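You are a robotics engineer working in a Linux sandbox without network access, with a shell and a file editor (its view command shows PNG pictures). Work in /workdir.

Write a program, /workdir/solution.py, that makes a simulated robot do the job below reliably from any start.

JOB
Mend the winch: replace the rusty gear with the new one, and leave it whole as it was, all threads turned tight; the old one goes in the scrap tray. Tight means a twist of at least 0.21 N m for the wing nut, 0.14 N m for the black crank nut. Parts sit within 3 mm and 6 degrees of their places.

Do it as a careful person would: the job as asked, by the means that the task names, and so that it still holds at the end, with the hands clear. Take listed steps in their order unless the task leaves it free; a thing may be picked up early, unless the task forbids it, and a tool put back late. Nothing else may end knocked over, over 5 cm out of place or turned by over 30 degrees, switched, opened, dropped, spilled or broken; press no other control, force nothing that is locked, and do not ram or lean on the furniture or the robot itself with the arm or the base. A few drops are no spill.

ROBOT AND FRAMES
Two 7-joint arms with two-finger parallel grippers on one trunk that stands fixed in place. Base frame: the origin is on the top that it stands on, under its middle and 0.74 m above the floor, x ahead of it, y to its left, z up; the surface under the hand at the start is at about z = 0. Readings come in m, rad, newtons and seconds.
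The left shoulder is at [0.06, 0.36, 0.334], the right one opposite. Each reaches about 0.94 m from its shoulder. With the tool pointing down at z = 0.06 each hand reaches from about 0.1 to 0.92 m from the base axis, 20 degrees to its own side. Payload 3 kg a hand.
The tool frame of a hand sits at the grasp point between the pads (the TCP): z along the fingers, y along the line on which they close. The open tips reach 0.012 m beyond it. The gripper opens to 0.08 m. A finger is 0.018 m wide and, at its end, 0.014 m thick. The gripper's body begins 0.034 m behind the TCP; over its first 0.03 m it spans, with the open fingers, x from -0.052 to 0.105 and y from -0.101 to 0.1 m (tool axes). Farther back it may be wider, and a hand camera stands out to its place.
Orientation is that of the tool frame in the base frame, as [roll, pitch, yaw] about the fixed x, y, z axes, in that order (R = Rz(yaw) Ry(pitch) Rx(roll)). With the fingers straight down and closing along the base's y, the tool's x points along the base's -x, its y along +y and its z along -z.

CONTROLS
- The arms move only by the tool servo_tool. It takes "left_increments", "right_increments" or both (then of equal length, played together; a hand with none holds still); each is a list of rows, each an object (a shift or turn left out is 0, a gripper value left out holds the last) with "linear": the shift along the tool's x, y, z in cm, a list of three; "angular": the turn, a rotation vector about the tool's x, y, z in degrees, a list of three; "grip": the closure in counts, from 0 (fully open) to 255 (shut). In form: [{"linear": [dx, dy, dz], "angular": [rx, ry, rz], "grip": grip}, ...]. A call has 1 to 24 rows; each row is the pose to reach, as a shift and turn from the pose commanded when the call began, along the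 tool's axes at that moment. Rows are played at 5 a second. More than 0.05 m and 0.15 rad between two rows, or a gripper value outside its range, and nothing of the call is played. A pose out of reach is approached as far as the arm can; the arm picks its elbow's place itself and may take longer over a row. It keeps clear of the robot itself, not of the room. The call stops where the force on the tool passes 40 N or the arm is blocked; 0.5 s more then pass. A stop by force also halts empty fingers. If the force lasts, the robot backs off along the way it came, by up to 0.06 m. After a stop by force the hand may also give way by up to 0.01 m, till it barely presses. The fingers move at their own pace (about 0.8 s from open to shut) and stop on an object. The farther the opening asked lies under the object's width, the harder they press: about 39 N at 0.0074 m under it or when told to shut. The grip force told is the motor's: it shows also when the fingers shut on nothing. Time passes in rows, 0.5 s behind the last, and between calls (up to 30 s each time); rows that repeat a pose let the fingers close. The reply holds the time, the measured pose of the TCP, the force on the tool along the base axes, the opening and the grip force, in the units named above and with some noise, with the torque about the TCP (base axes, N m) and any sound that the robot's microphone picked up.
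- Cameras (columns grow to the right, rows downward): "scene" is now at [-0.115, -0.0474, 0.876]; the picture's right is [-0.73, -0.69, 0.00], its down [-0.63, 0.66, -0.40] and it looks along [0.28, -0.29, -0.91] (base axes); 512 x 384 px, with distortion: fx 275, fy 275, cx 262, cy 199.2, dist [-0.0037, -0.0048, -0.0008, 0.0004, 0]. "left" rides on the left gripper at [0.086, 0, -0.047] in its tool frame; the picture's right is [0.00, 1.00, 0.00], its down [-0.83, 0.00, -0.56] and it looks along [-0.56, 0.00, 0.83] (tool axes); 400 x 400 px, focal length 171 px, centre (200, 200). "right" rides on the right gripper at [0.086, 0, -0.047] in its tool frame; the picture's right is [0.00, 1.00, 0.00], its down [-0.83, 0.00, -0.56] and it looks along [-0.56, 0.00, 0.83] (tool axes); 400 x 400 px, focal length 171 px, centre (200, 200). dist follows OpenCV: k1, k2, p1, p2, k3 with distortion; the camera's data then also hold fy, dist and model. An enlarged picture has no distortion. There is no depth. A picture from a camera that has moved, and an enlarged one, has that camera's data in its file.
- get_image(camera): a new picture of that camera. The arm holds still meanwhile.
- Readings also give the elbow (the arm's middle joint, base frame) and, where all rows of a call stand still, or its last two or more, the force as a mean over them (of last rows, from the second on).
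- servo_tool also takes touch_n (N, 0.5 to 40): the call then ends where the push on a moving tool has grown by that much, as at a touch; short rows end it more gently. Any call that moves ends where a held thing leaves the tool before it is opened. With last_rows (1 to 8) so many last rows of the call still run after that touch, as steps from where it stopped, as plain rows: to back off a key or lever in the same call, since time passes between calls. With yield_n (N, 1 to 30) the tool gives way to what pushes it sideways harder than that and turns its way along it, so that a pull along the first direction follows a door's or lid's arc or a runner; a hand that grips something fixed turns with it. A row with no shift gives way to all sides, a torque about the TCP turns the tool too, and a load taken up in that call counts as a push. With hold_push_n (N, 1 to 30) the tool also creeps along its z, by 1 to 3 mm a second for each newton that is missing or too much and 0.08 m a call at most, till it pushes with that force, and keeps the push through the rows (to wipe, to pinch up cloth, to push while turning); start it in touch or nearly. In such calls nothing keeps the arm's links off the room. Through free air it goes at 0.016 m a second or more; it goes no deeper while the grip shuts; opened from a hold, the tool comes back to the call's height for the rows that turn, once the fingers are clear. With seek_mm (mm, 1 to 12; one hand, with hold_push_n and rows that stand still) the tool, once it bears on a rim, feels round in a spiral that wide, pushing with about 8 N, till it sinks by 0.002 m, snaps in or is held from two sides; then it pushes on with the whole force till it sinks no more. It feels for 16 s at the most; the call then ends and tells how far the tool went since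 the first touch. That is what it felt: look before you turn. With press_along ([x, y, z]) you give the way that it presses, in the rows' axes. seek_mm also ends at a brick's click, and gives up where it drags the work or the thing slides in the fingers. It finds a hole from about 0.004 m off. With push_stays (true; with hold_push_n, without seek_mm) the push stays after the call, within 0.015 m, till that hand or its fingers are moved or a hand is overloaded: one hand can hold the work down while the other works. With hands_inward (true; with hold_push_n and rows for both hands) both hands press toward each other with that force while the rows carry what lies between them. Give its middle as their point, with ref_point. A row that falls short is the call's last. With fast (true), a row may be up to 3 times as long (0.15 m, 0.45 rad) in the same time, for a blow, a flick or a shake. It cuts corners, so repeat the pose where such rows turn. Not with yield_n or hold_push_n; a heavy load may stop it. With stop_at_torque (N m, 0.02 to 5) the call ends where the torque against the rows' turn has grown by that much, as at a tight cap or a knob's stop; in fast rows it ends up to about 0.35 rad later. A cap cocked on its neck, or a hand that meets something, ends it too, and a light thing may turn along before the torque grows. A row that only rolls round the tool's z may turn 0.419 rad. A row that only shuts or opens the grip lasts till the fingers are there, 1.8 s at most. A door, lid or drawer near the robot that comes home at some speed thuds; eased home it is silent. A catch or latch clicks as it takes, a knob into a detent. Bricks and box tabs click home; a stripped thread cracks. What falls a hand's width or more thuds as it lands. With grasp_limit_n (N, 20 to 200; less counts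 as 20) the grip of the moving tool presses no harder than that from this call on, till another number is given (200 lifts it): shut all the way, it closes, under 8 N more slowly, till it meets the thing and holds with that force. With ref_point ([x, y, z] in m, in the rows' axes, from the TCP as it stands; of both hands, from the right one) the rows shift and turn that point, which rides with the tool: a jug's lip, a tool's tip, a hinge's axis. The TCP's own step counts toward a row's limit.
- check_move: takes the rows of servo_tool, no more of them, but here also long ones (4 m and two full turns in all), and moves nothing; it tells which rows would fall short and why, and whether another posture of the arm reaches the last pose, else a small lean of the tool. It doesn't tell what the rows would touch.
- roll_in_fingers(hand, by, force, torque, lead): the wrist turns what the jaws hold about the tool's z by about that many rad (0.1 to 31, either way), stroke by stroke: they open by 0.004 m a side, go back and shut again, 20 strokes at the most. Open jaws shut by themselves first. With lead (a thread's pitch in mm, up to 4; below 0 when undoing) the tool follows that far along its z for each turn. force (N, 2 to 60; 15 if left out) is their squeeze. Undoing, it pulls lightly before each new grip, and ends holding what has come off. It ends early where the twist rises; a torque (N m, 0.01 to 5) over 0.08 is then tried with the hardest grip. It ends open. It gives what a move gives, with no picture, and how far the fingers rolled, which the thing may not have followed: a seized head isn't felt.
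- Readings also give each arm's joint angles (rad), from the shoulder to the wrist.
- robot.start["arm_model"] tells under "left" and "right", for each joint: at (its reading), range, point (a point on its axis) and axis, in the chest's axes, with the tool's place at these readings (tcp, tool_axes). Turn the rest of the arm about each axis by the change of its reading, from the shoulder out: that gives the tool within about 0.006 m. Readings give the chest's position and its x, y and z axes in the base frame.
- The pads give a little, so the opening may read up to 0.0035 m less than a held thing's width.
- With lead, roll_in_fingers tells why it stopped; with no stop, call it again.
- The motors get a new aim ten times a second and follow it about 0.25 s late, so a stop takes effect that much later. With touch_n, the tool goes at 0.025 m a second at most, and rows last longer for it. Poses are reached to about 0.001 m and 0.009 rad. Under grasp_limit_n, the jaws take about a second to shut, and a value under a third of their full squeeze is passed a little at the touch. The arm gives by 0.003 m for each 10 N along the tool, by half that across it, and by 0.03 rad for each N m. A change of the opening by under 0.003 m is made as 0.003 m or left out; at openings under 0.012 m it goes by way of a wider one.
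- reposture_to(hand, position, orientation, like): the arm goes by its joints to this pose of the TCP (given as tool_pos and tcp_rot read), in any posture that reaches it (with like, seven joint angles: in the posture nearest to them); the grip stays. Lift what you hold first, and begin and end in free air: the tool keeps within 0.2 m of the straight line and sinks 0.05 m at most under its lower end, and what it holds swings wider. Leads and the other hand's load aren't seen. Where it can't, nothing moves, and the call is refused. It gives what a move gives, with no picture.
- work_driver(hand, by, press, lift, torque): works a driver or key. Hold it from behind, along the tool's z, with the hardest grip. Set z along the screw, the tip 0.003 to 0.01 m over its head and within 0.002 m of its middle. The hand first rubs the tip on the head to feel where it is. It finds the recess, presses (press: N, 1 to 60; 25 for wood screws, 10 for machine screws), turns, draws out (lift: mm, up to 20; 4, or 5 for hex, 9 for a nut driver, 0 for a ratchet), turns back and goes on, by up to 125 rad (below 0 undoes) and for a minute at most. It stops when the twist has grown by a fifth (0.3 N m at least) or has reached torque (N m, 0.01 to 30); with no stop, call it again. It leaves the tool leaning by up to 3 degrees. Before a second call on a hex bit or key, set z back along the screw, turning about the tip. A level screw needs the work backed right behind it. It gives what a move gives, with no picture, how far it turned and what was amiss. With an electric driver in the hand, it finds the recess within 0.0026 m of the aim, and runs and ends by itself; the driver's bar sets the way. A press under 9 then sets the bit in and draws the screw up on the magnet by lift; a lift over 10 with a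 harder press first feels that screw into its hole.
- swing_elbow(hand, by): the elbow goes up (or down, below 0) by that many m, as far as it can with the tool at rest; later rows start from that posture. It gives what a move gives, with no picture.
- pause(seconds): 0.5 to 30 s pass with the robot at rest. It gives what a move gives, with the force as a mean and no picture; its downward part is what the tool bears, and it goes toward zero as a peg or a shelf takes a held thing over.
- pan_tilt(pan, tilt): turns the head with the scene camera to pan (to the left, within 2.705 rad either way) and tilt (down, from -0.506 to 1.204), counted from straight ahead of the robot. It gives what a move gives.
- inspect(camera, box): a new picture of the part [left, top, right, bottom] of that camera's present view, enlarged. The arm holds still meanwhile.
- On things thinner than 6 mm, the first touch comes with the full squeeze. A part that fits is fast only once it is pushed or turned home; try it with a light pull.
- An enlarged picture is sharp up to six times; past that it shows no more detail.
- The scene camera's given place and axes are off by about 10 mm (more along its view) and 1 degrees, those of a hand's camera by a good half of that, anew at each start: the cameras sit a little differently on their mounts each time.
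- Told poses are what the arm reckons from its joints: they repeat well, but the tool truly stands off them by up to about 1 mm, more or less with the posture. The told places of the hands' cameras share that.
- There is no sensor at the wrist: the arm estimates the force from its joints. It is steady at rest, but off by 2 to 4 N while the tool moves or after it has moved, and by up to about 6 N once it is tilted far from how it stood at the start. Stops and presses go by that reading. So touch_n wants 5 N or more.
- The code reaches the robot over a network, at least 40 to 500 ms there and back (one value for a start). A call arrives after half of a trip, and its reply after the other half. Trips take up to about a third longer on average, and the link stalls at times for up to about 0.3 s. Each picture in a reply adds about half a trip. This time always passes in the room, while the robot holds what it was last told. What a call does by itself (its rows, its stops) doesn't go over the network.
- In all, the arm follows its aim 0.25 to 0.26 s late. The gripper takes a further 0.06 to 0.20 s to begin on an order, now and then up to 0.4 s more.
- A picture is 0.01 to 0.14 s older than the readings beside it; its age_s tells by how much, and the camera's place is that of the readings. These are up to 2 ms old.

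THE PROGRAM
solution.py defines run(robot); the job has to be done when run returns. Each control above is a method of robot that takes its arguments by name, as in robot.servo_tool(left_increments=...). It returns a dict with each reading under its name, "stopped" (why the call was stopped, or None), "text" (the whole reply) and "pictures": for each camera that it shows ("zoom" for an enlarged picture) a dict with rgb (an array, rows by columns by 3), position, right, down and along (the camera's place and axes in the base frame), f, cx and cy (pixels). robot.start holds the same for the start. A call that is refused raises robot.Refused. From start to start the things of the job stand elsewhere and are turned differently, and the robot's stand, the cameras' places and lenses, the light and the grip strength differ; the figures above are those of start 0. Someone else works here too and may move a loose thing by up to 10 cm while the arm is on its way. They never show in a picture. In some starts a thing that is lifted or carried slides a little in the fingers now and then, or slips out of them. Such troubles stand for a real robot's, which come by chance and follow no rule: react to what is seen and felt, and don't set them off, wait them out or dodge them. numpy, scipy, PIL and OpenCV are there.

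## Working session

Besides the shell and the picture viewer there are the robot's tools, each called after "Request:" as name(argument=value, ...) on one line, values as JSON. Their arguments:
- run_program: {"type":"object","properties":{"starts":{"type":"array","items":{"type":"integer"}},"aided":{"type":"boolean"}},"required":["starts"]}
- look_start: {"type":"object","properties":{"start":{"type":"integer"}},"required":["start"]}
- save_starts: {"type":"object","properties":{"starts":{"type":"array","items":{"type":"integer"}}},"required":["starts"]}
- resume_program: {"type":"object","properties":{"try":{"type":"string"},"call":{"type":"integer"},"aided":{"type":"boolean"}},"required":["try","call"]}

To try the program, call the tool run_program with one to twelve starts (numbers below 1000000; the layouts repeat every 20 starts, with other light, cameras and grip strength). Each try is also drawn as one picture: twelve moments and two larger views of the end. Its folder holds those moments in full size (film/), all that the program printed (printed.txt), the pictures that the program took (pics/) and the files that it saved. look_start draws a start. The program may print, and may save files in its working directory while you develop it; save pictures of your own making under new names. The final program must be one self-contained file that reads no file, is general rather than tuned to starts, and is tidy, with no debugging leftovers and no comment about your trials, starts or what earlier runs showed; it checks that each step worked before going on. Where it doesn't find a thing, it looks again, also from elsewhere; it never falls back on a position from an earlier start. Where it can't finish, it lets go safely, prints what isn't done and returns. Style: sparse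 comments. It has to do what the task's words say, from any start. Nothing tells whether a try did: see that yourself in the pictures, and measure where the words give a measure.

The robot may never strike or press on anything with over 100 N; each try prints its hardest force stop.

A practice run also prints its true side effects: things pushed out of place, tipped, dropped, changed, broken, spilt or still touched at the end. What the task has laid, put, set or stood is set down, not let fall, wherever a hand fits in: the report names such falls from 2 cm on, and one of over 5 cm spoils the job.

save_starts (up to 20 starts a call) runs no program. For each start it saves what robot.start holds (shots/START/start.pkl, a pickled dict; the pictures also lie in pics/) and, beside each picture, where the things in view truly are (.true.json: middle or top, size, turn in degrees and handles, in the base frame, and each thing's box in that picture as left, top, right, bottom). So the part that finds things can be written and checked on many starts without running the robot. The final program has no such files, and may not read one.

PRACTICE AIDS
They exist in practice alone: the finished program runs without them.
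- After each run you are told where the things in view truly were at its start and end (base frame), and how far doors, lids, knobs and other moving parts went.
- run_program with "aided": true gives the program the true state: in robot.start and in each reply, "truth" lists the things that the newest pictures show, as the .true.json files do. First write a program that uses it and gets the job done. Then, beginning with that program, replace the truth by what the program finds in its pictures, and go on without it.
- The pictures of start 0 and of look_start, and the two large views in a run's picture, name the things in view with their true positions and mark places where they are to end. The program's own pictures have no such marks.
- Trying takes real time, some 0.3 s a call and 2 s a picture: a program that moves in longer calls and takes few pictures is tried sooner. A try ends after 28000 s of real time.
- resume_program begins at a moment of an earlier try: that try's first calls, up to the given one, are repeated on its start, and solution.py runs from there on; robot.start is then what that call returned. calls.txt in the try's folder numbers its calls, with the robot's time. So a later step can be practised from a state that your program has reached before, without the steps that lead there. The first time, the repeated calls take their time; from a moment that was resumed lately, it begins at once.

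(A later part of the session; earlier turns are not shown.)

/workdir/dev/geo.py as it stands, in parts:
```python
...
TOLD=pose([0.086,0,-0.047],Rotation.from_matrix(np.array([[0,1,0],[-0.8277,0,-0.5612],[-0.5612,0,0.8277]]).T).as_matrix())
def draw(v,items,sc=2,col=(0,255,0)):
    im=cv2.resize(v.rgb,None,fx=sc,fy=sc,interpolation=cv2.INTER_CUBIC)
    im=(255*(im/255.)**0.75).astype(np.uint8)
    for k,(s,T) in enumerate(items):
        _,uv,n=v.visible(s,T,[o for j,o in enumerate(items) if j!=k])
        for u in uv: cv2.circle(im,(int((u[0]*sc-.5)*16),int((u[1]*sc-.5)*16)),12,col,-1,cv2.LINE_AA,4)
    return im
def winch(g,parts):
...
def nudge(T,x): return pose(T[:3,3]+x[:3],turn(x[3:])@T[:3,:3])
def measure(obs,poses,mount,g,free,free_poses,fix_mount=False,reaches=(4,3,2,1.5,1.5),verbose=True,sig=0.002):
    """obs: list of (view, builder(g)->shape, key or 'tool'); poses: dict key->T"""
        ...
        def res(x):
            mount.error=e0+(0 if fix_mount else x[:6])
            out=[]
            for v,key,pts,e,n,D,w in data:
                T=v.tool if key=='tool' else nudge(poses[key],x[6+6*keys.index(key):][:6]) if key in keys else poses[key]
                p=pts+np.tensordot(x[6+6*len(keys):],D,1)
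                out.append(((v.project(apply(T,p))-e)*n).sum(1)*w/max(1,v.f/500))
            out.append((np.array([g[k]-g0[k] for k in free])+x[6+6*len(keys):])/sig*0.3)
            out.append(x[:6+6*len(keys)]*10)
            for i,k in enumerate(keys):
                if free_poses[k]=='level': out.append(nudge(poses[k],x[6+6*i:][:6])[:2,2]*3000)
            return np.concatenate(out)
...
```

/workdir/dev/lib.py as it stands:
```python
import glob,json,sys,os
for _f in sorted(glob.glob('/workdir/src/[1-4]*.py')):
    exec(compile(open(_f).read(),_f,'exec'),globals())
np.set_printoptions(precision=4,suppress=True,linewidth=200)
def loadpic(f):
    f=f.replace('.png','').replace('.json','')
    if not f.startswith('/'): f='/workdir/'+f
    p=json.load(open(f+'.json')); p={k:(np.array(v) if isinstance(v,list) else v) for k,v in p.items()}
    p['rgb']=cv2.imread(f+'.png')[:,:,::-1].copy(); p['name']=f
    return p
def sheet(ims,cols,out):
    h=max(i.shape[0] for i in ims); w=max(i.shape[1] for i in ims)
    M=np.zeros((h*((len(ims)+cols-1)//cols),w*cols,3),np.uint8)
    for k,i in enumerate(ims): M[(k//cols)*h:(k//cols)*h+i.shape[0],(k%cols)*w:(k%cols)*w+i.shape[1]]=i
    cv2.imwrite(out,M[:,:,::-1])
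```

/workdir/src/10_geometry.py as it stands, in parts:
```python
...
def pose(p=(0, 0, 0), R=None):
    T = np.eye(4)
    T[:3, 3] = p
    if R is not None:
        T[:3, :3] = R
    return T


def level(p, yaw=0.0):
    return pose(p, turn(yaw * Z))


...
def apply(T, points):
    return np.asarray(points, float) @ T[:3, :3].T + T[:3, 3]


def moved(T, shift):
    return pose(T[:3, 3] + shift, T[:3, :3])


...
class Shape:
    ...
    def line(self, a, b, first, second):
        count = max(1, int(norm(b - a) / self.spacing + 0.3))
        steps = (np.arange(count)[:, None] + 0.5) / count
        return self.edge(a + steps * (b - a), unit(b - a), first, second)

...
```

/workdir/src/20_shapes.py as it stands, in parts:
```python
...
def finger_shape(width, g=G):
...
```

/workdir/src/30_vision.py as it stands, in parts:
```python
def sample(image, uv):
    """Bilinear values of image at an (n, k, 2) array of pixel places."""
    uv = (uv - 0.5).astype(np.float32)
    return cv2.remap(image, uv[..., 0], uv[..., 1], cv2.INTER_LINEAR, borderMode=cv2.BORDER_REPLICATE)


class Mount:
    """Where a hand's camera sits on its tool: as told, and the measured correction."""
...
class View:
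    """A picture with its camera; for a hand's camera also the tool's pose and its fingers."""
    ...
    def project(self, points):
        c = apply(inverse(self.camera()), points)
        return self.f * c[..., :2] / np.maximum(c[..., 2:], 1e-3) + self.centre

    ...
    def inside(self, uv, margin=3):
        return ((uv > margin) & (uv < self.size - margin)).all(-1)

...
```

View /tmp/m1.png

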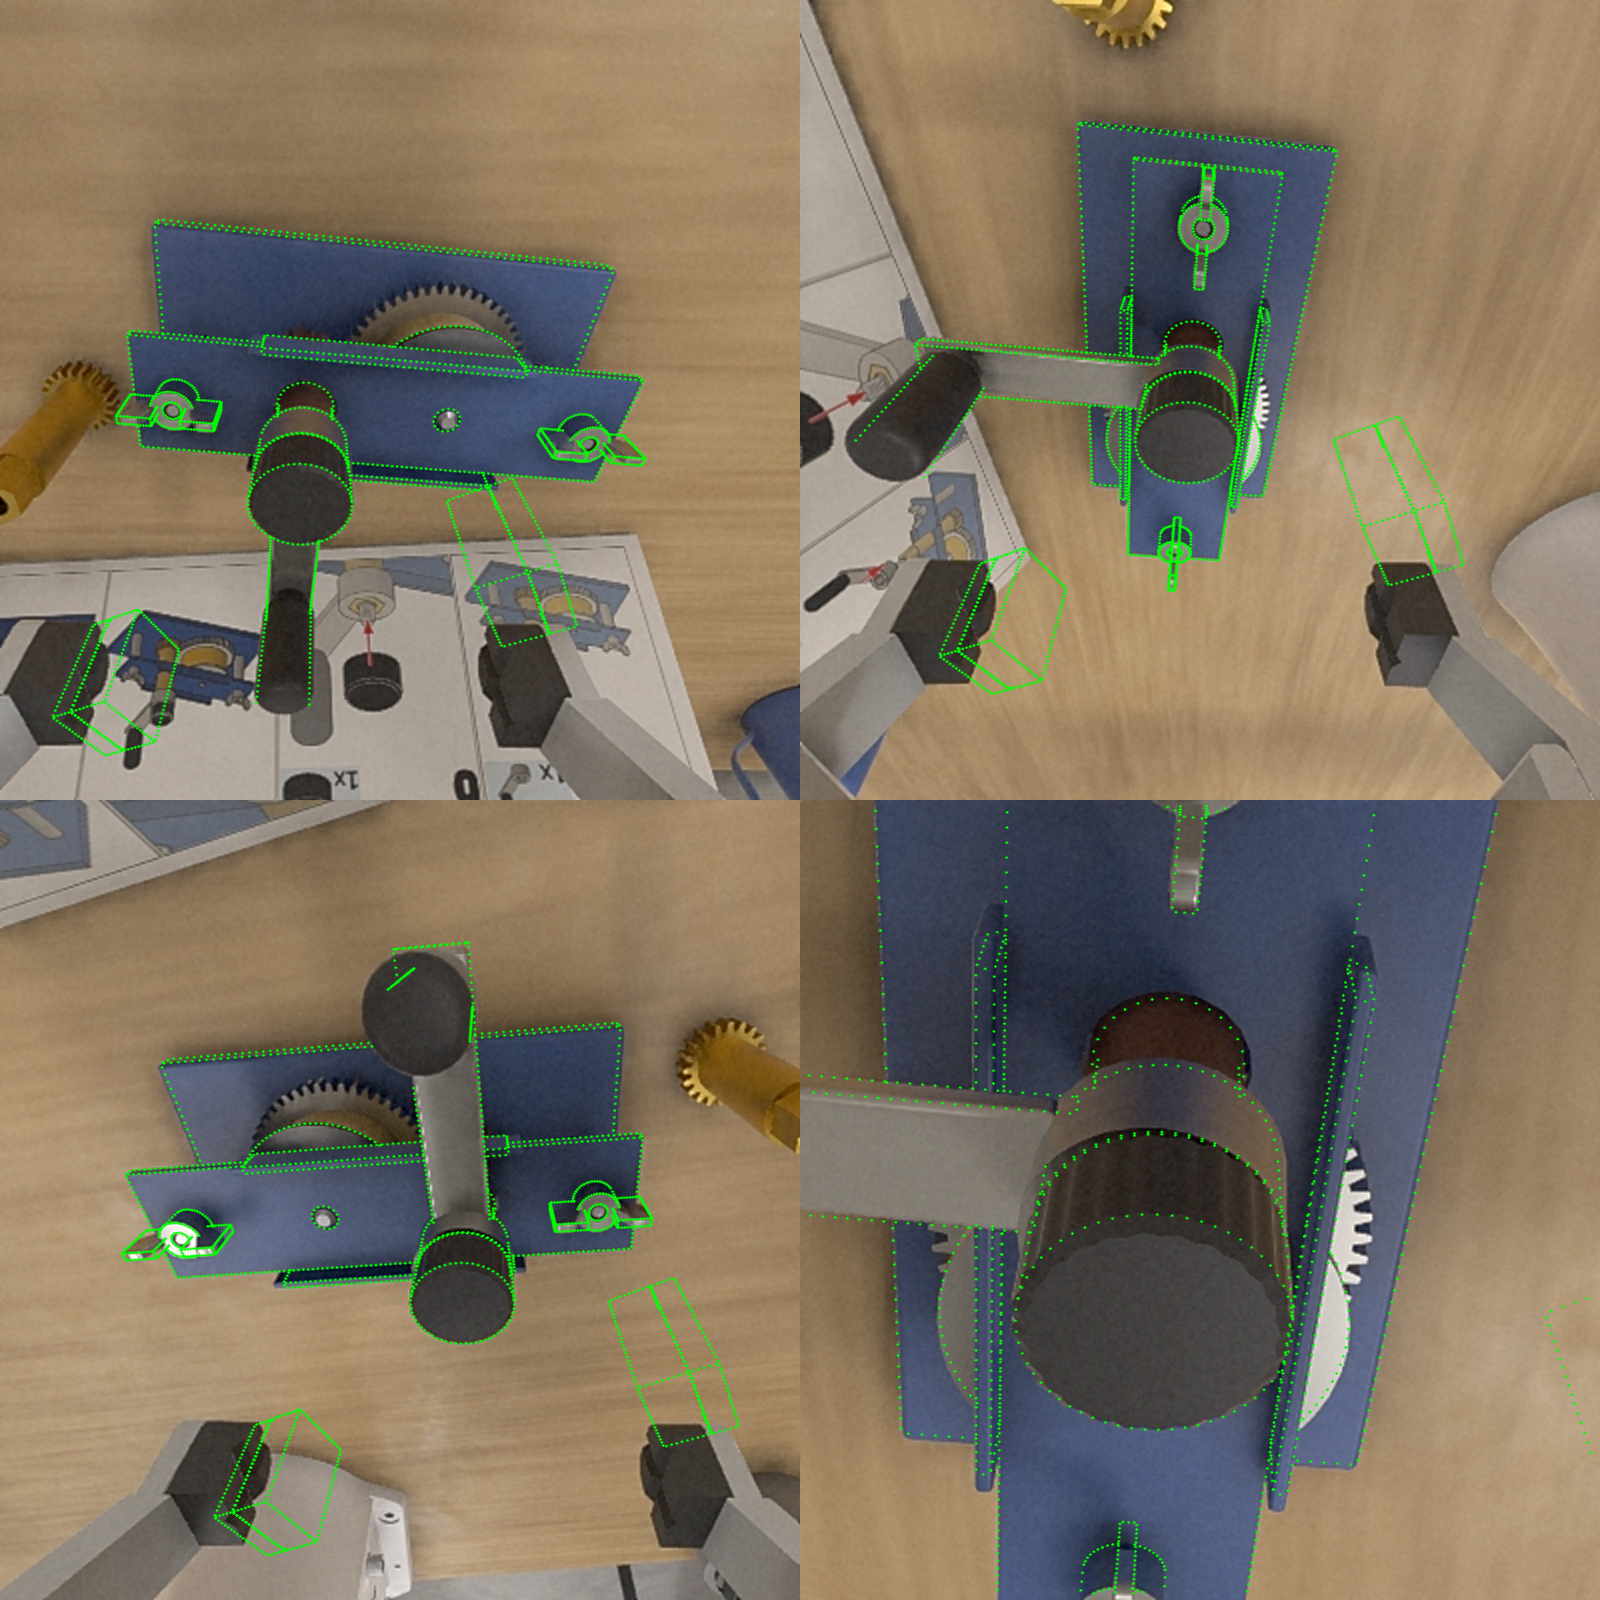

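```bash
cd /workdir; sed -i "s|if free_poses\[k\]=='level': out.append(nudge(poses\[k\],x\[6+6\*i:\]\[:6\])\[:2,2\]\*3000)|T=nudge(poses[k],x[6+6*i:][:6])\n                if free_poses[k]=='level': out+=[np.repeat(np.r_[T[:2,2]*300,T[2,3]*1500],60)]|" dev/geo.py
cat > /tmp/t1.py <<'EOF'
import sys; sys.path.insert(0,'/workdir/dev')
from geo import *
import pickle
m=Mount(TOLD)
W=level([0.337,0.196,0],math.radians(-95))
V={n:View(loadpic(f'runs/004_start5/pics/{n}_zoom'),m,0.08) for n in '011 012 013 016 017 018 020 021 022 025 026 027'.split()}
pin=[-0.0235,0,0.058]; wa=[0.076,0,0.068]; wb=[-0.076,0,0.068]; kn=[0.029,0,0.116]
C=[('011',[.095,-.05,.008],(153,228)),('011',[-.095,-.05,.008],(617,274)),('011',pin,(447,420)),('011',wa,(173,411)),('011',wb,(595,443)),('011',kn,(300,503)),
('016',[.095,.05,.008],(279,125)),('016',[.095,-.05,.008],(536,151)),('016',wa,(402,229)),('016',wb,(375,552)),('016',kn,(389,443)),
('020',[-.095,.05,.008],(160,266)),('020',[.095,.05,.008],(622,229)),('020',pin,(324,419)),('020',wb,(181,439)),('020',wa,(597,412)),('020',kn,(463,497)),
('025',pin,(430,359)),('025',wb,(561,212)),('025',kn,(334,566))]
def res(x):
    m.error=x[:6]; T=nudge(W,np.r_[x[6:8],0,0,0,0])
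    return np.concatenate([V[n].project(apply(T,p))-np.array(u)/2 for n,p,u in C])
r=least_squares(res,np.zeros(8)); print(r.x*1000,res(r.x).round(1))
P={'a':nudge(W,np.r_[r.x[6:8],0,0,0,0])}
P['b']=moved(P['a'],[-0.001,-0.0005,0])
g=dict(G); g['fl_l']=0.05; g['drum']=-0.025; g['base_h']=0.006
U={n:View(loadpic(f'runs/012_start5/pics/{n}_zoom'),m,0.07) for n in '158 159 161 162 164 165'.split()}
U2={n:View(loadpic(f'runs/013_start5/pics/{n}_zoom'),m,0.017) for n in '180 181 196 199'.split()}
obs=[(v,lambda g:winch(g,'gpwck'),'a') for v in V.values()]+[(v,lambda g:winch(g,'g'),'b') for v in U.values()]+[(v,lambda g:winch(g,''),'b') for v in U2.values()]
measure(obs,P,m,g,'base_h plate_w fl_l fl_w fl_i fl_h drum stud spindle knob_r wing_r wing_hole hole_p hole_g drum_r drum_h post_r stud_r shaft_r tip_r washer_r sleeve_r hex hub_r'.split(),{'a':'level','b':'level'})
pickle.dump((m.error,P,g),open('/tmp/cal.pkl','wb'))
sheet([draw(V[n],[(winch(g,'gpwck'),P['a']),(finger_shape(0.08),V[n].tool)]) for n in ('011','017')]+[draw(U[n],[(winch(g,'g'),P['b'])]) for n in ('159','165')],2,'/tmp/m1.png')
EOF
time python3 /tmp/t1.py
```

```text
[  4.7411   5.448  -10.7497  40.1324   4.6748  -5.3929   0.6939   0.808 ] [ 1.3 -0.7 -1.3 -1.  -0.9 -0.2  0.7 -0.4 -2.1  0.5  1.7 -0.1  0.5  0.2 -0.5  0.4  0.7 -0.6 -0.2  2.6 -0.9 -0.2  0.8 -0.4 -0.1 -0.7  2.2 -1.4 -0.3 -0.2  0.2 -0.8 -1.2  2.  -0.3  0.3 -0.3 -1.8  0.
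  2.1]
reach 4 median 0.553 mount [  4.6157   1.0514 -11.415   18.6518   6.2098  -6.026 ]
reach 3 median 0.432 mount [  4.5966   0.0084 -11.6205  13.6236   6.6008  -7.2598]
reach 2 median 0.36 mount [  4.6218  -0.3929 -11.6713  11.6864   6.5555  -7.4904]
reach 1.5 median 0.324 mount [  4.5718  -0.6572 -11.466   10.5116   6.8661  -8.1098]
reach 1.5 median 0.314 mount [  4.5198  -0.8051 -11.3295   9.879    7.1842  -8.4823]
{'base_h': 9.4, 'plate_w': 22.98, 'fl_l': 49.77, 'fl_w': 25.82, 'fl_i': 23.44, 'fl_h': 11.7, 'drum': -25.13, 'stud': 76.05, 'spindle': 29.03, 'knob_r': 14.74, 'wing_r': 7.51, 'wing_hole': 3.32, 'hole_p': 4.93, 'hole_g': 11.69, 'drum_r': 34.02, 'drum_h': 52.1, 'post_r': 6.95, 'stud_r': 2.91, 'shaft_r': 4.37, 'tip_r': 4.07, 'washer_r': 8.93, 'sleeve_r': 10.99, 'hex': 8.54, 'hub_r': 15.39}
a [337.3227 196.2994   0.0813] -94.82 tilt [ 0.034  -0.0663]
b [336.3428 195.3364  -0.0804] -95.48 tilt [ 0.0353 -0.0522]
real	0m25.209s
user	0m32.141s
sys	0m0.148s
```

View /tmp/m1.png

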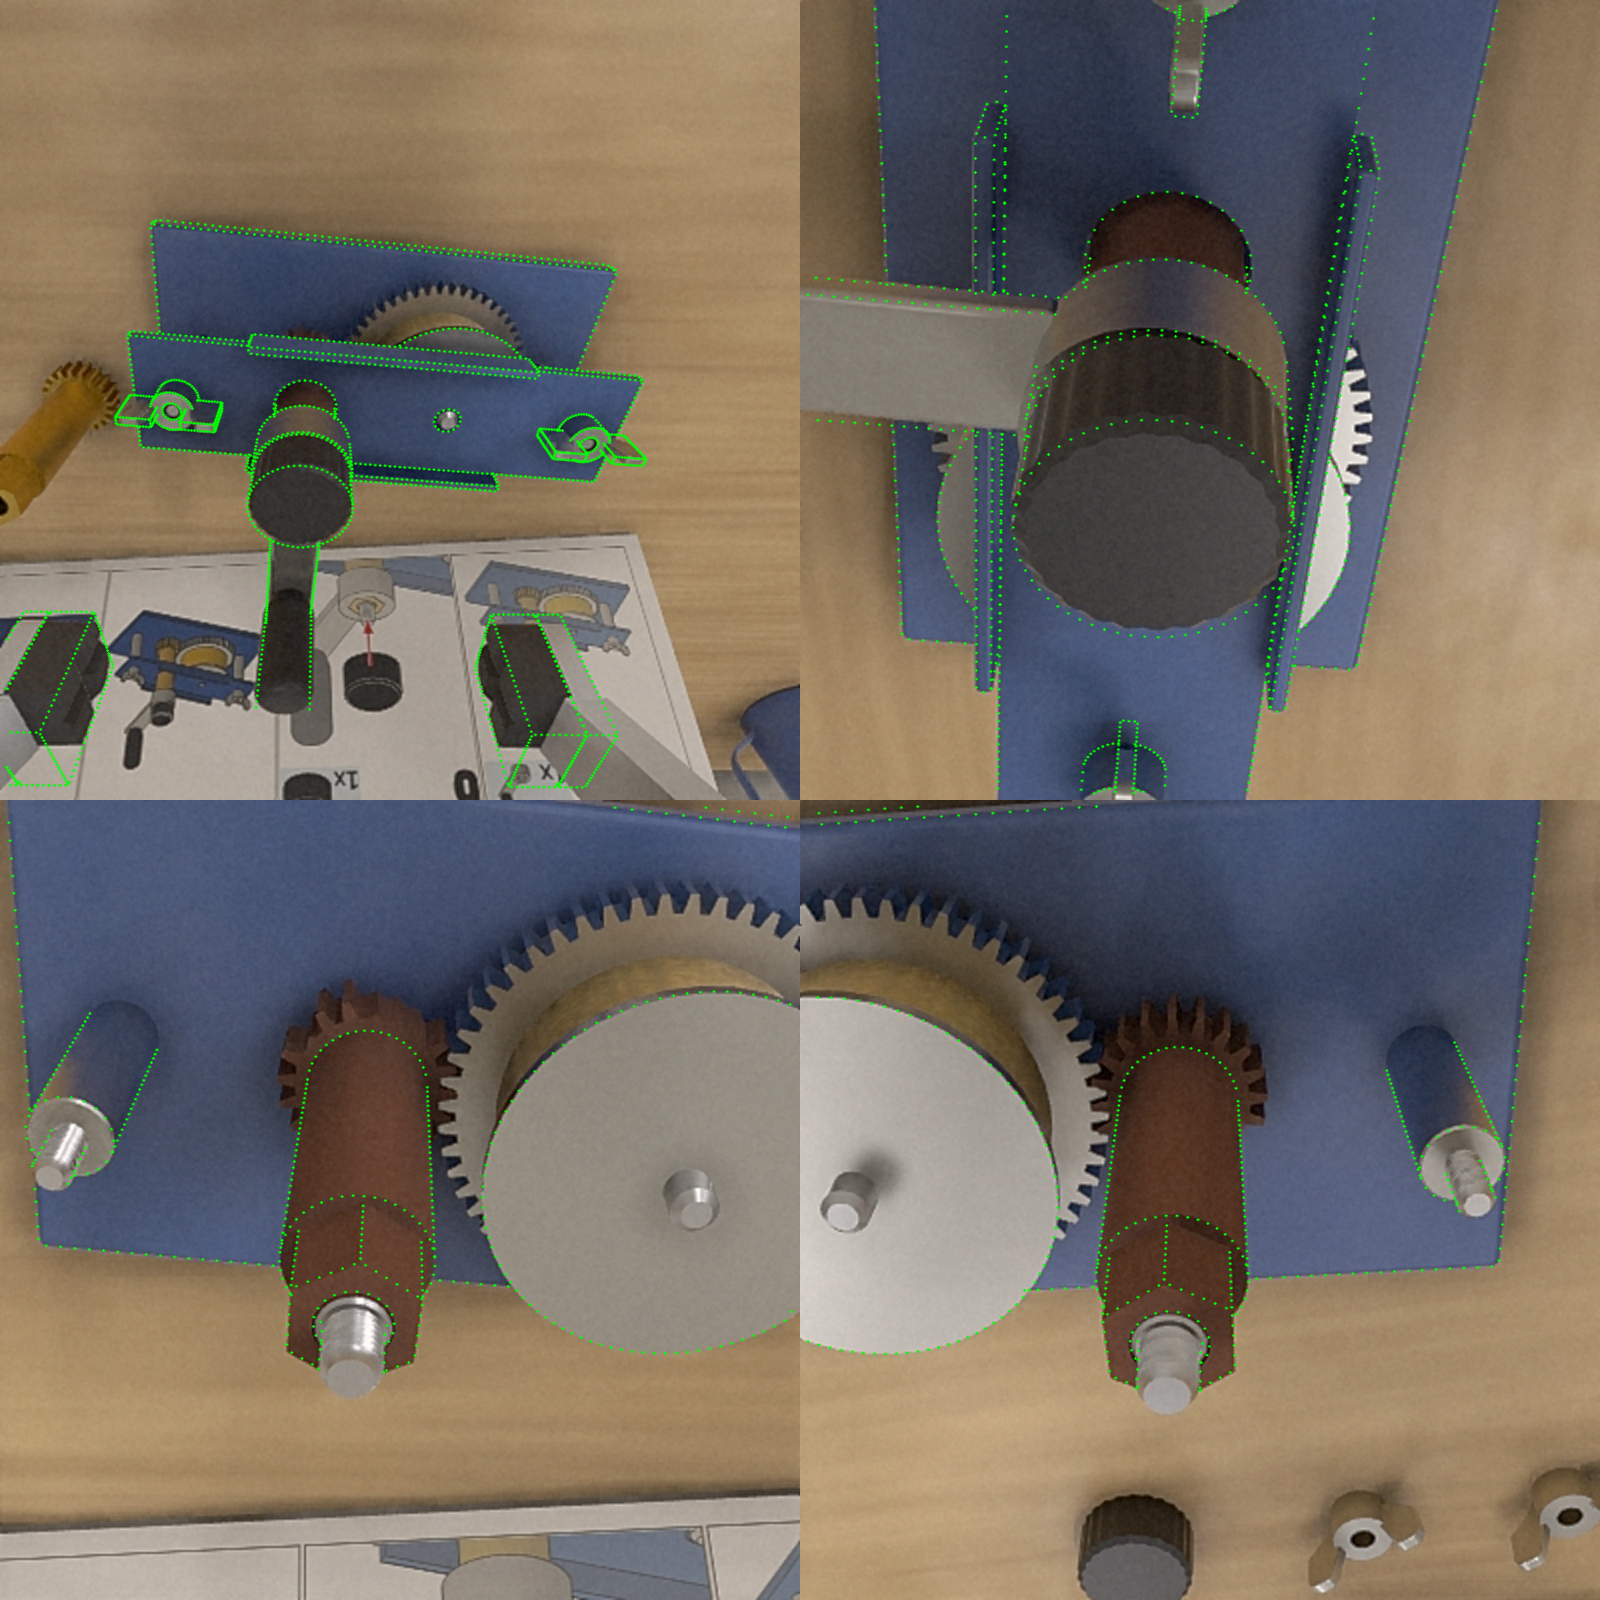

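```bash
cd /workdir; cat >> dev/geo.py <<'EOF'
def rectify(v,T,a,b,px=0.00006,grid=0.002):
    """plane z=0 of T; a,b ranges along its x,y"""
    xs=np.arange(a[0],a[1],px); ys=np.arange(b[0],b[1],px)
    P=np.stack(np.broadcast_arrays(xs[None],ys[:,None],0*xs[None]),-1)
    im=sample(v.rgb,v.project(apply(T,P))); im=(255*(im/255.)**0.6).astype(np.uint8); o=im.copy()
    for k in range(-100,100):
        x=int((k*grid-a[0])/px); y=int((k*grid-b[0])/px)
        cv2.line(o,(x,0),(x,len(ys)),(0,255,0) if k else (255,0,0),1); cv2.line(o,(0,y),(len(xs),y),(0,255,0) if k else (255,0,0),1)
    im=cv2.addWeighted(im,0.75,o,0.25,0)
    for k in range(-100,100,2):
        x=int((k*grid-a[0])/px); y=int((k*grid-b[0])/px)
        cv2.putText(im,'%g'%round(k*grid*1000),(x,12),0,0.4,(255,255,0)); cv2.putText(im,'%g'%round(k*grid*1000),(0,y),0,0.4,(255,255,0))
    return im
EOF
cat > /tmp/t2.py <<'EOF'
import sys; sys.path.insert(0,'/workdir/dev')
from geo import *
import pickle
m=Mount(TOLD); m.error,P,g=pickle.load(open('/tmp/cal.pkl','rb'))
ims=[]
for n,a in (('002',(0.030,0.066)),('005',(-0.018,0.018))):
    v=View(loadpic(f'runs/004_start5/pics/{n}_zoom'),m)
    ims.append(rectify(v,v.tool@pose([0.009,0,0],np.array([Y,Z,X]).T),a,(-0.02,0.018)))
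    ims.append(rectify(v,v.tool@pose([0,0,-0.0075]),(-0.016,0.016),(a[0],a[1])))
v=View(loadpic(f'runs/004_start5/pics/002_zoom'),m)
ims.append(rectify(v,v.tool@pose([0,0.040,0],np.array([X,Z,-Y]).T),(-0.016,0.016),(-0.02,0.018)))
v=View(loadpic(f'runs/004_start5/pics/022_zoom'),m)
ims.append(rectify(v,P['a']@pose([-0.076,0.0015,0.058],np.array([X,Z,-Y]).T),(-0.018,0.018),(-0.006,0.024)))
sheet(ims,3,'/tmp/m1.png')
EOF
python3 /tmp/t2.py
```

```text
(no output)
```

View /tmp/m1.png

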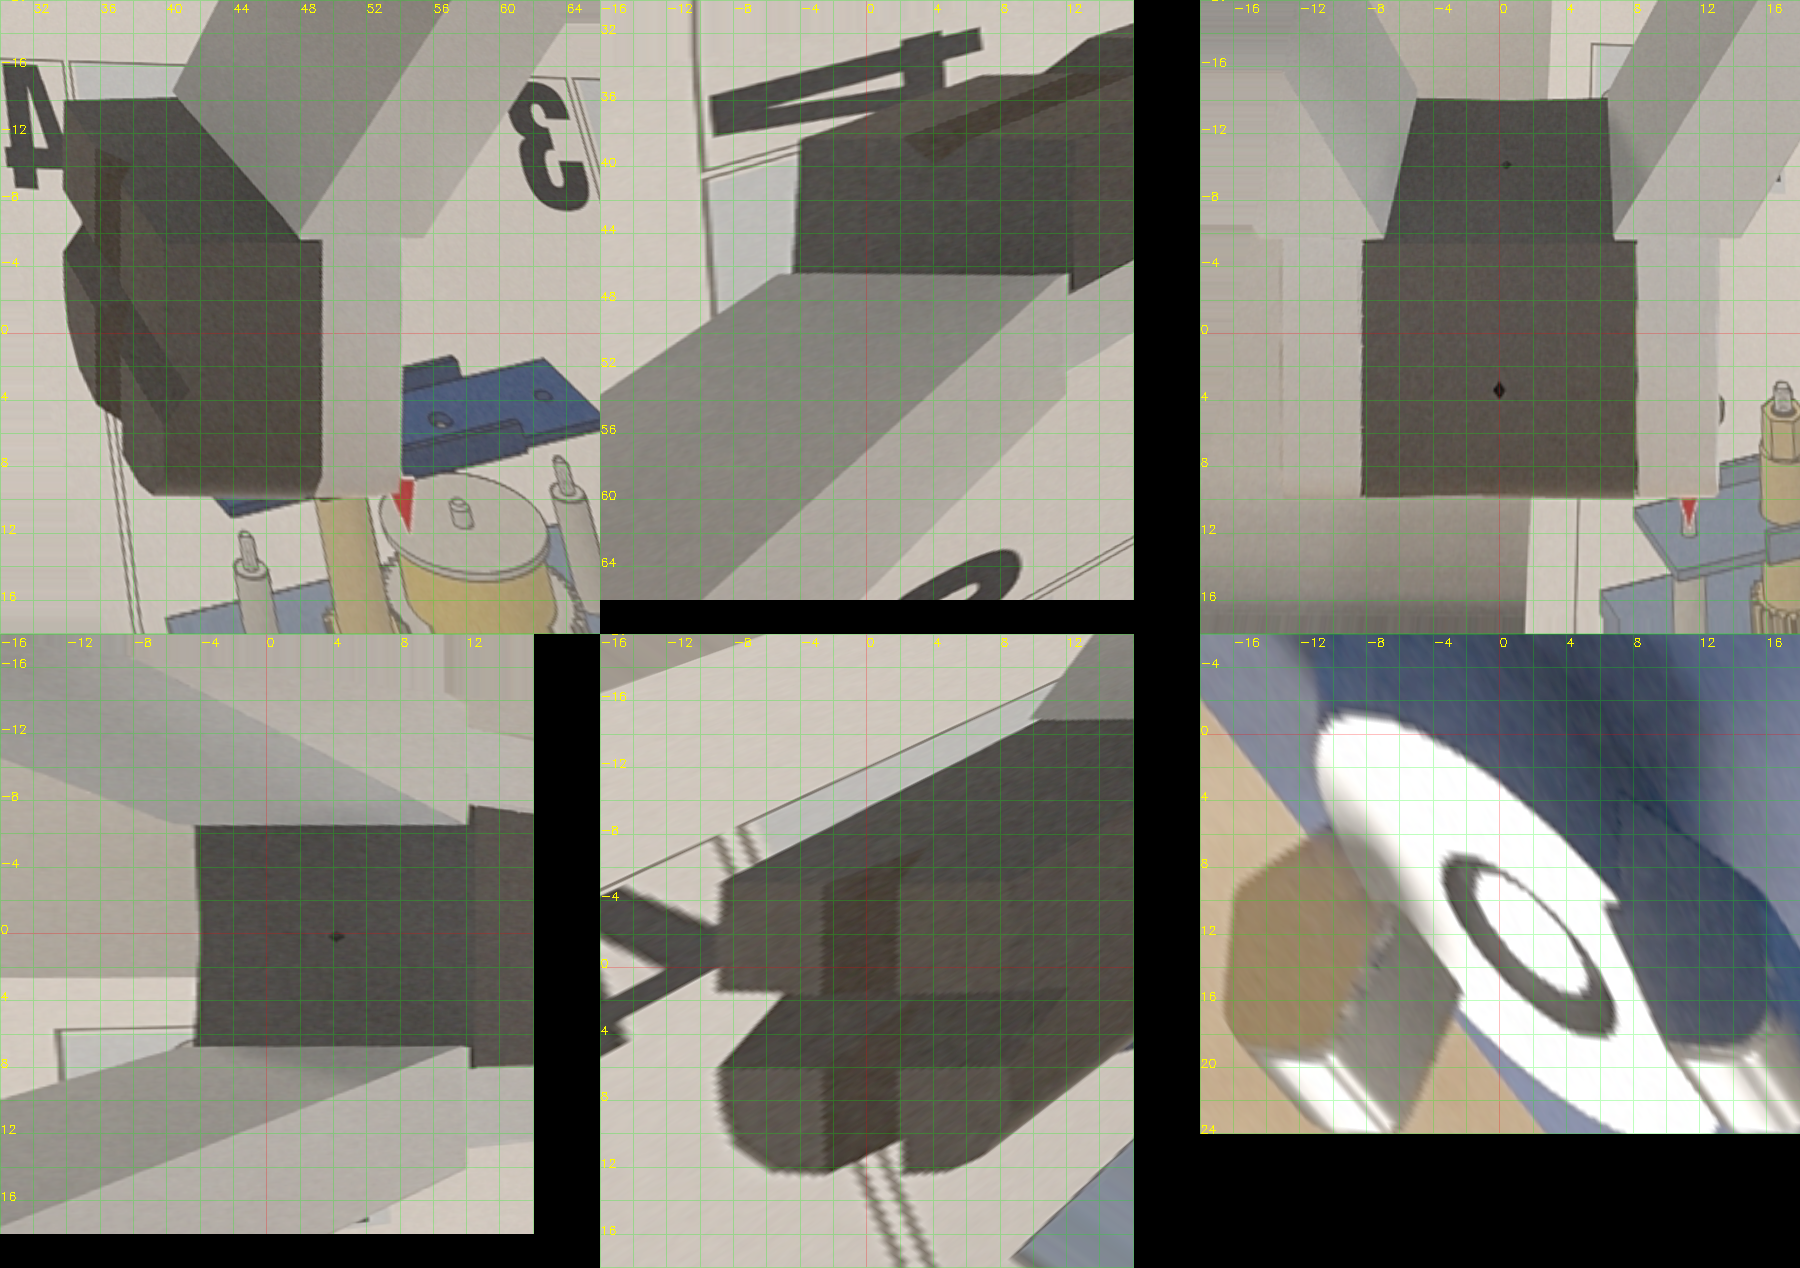

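```bash
cd /workdir; cat > /tmp/t3.py <<'EOF'
import sys; sys.path.insert(0,'/workdir/dev')
from geo import *
def top(v,z,x0,x1,y0,y1,px):
    xs=np.arange(x1,x0,-px); ys=np.arange(y1,y0,-px)
    P=np.stack(np.broadcast_arrays(xs[:,None],ys[None],z+0*ys[None]),-1)
    uv=v.project(P); im=sample(v.rgb,uv); im[~v.inside(uv)]=0; o=im.copy()
    for k in range(-10,10):
        r=int((x1-k*.2)/px); c=int((y1-k*.2)/px)
        cv2.line(o,(c,0),(c,999),(0,255,0) if k else (255,0,0)); cv2.line(o,(0,r),(999,r),(0,255,0) if k else (255,0,0))
    return cv2.addWeighted(im,.7,o,.3,0)
ims=[]
for s in range(20):
    v=View(loadpic(f'shots/{s}/pics/000_scene'))
    a=top(v,0,-0.2,0.8,-1.0,0.8,0.005); b=top(v,-0.74,-0.8,0.2,-1.4,0.4,0.005)
    cv2.putText(a,str(s),(3,15),0,.6,(255,255,0),2)
    ims.append(np.vstack([a,b[:120]]))
sheet(ims,5,'/tmp/m1.png')
EOF
python3 /tmp/t3.py; grep -l "164\|force stop" runs/*/printed.txt
```

```text
runs/003_start5/printed.txt
runs/005_start5/printed.txt
runs/006_start5/printed.txt
runs/010_start5/printed.txt
runs/011_start5/printed.txt
runs/012_start5/printed.txt
runs/014_start5/printed.txt
```

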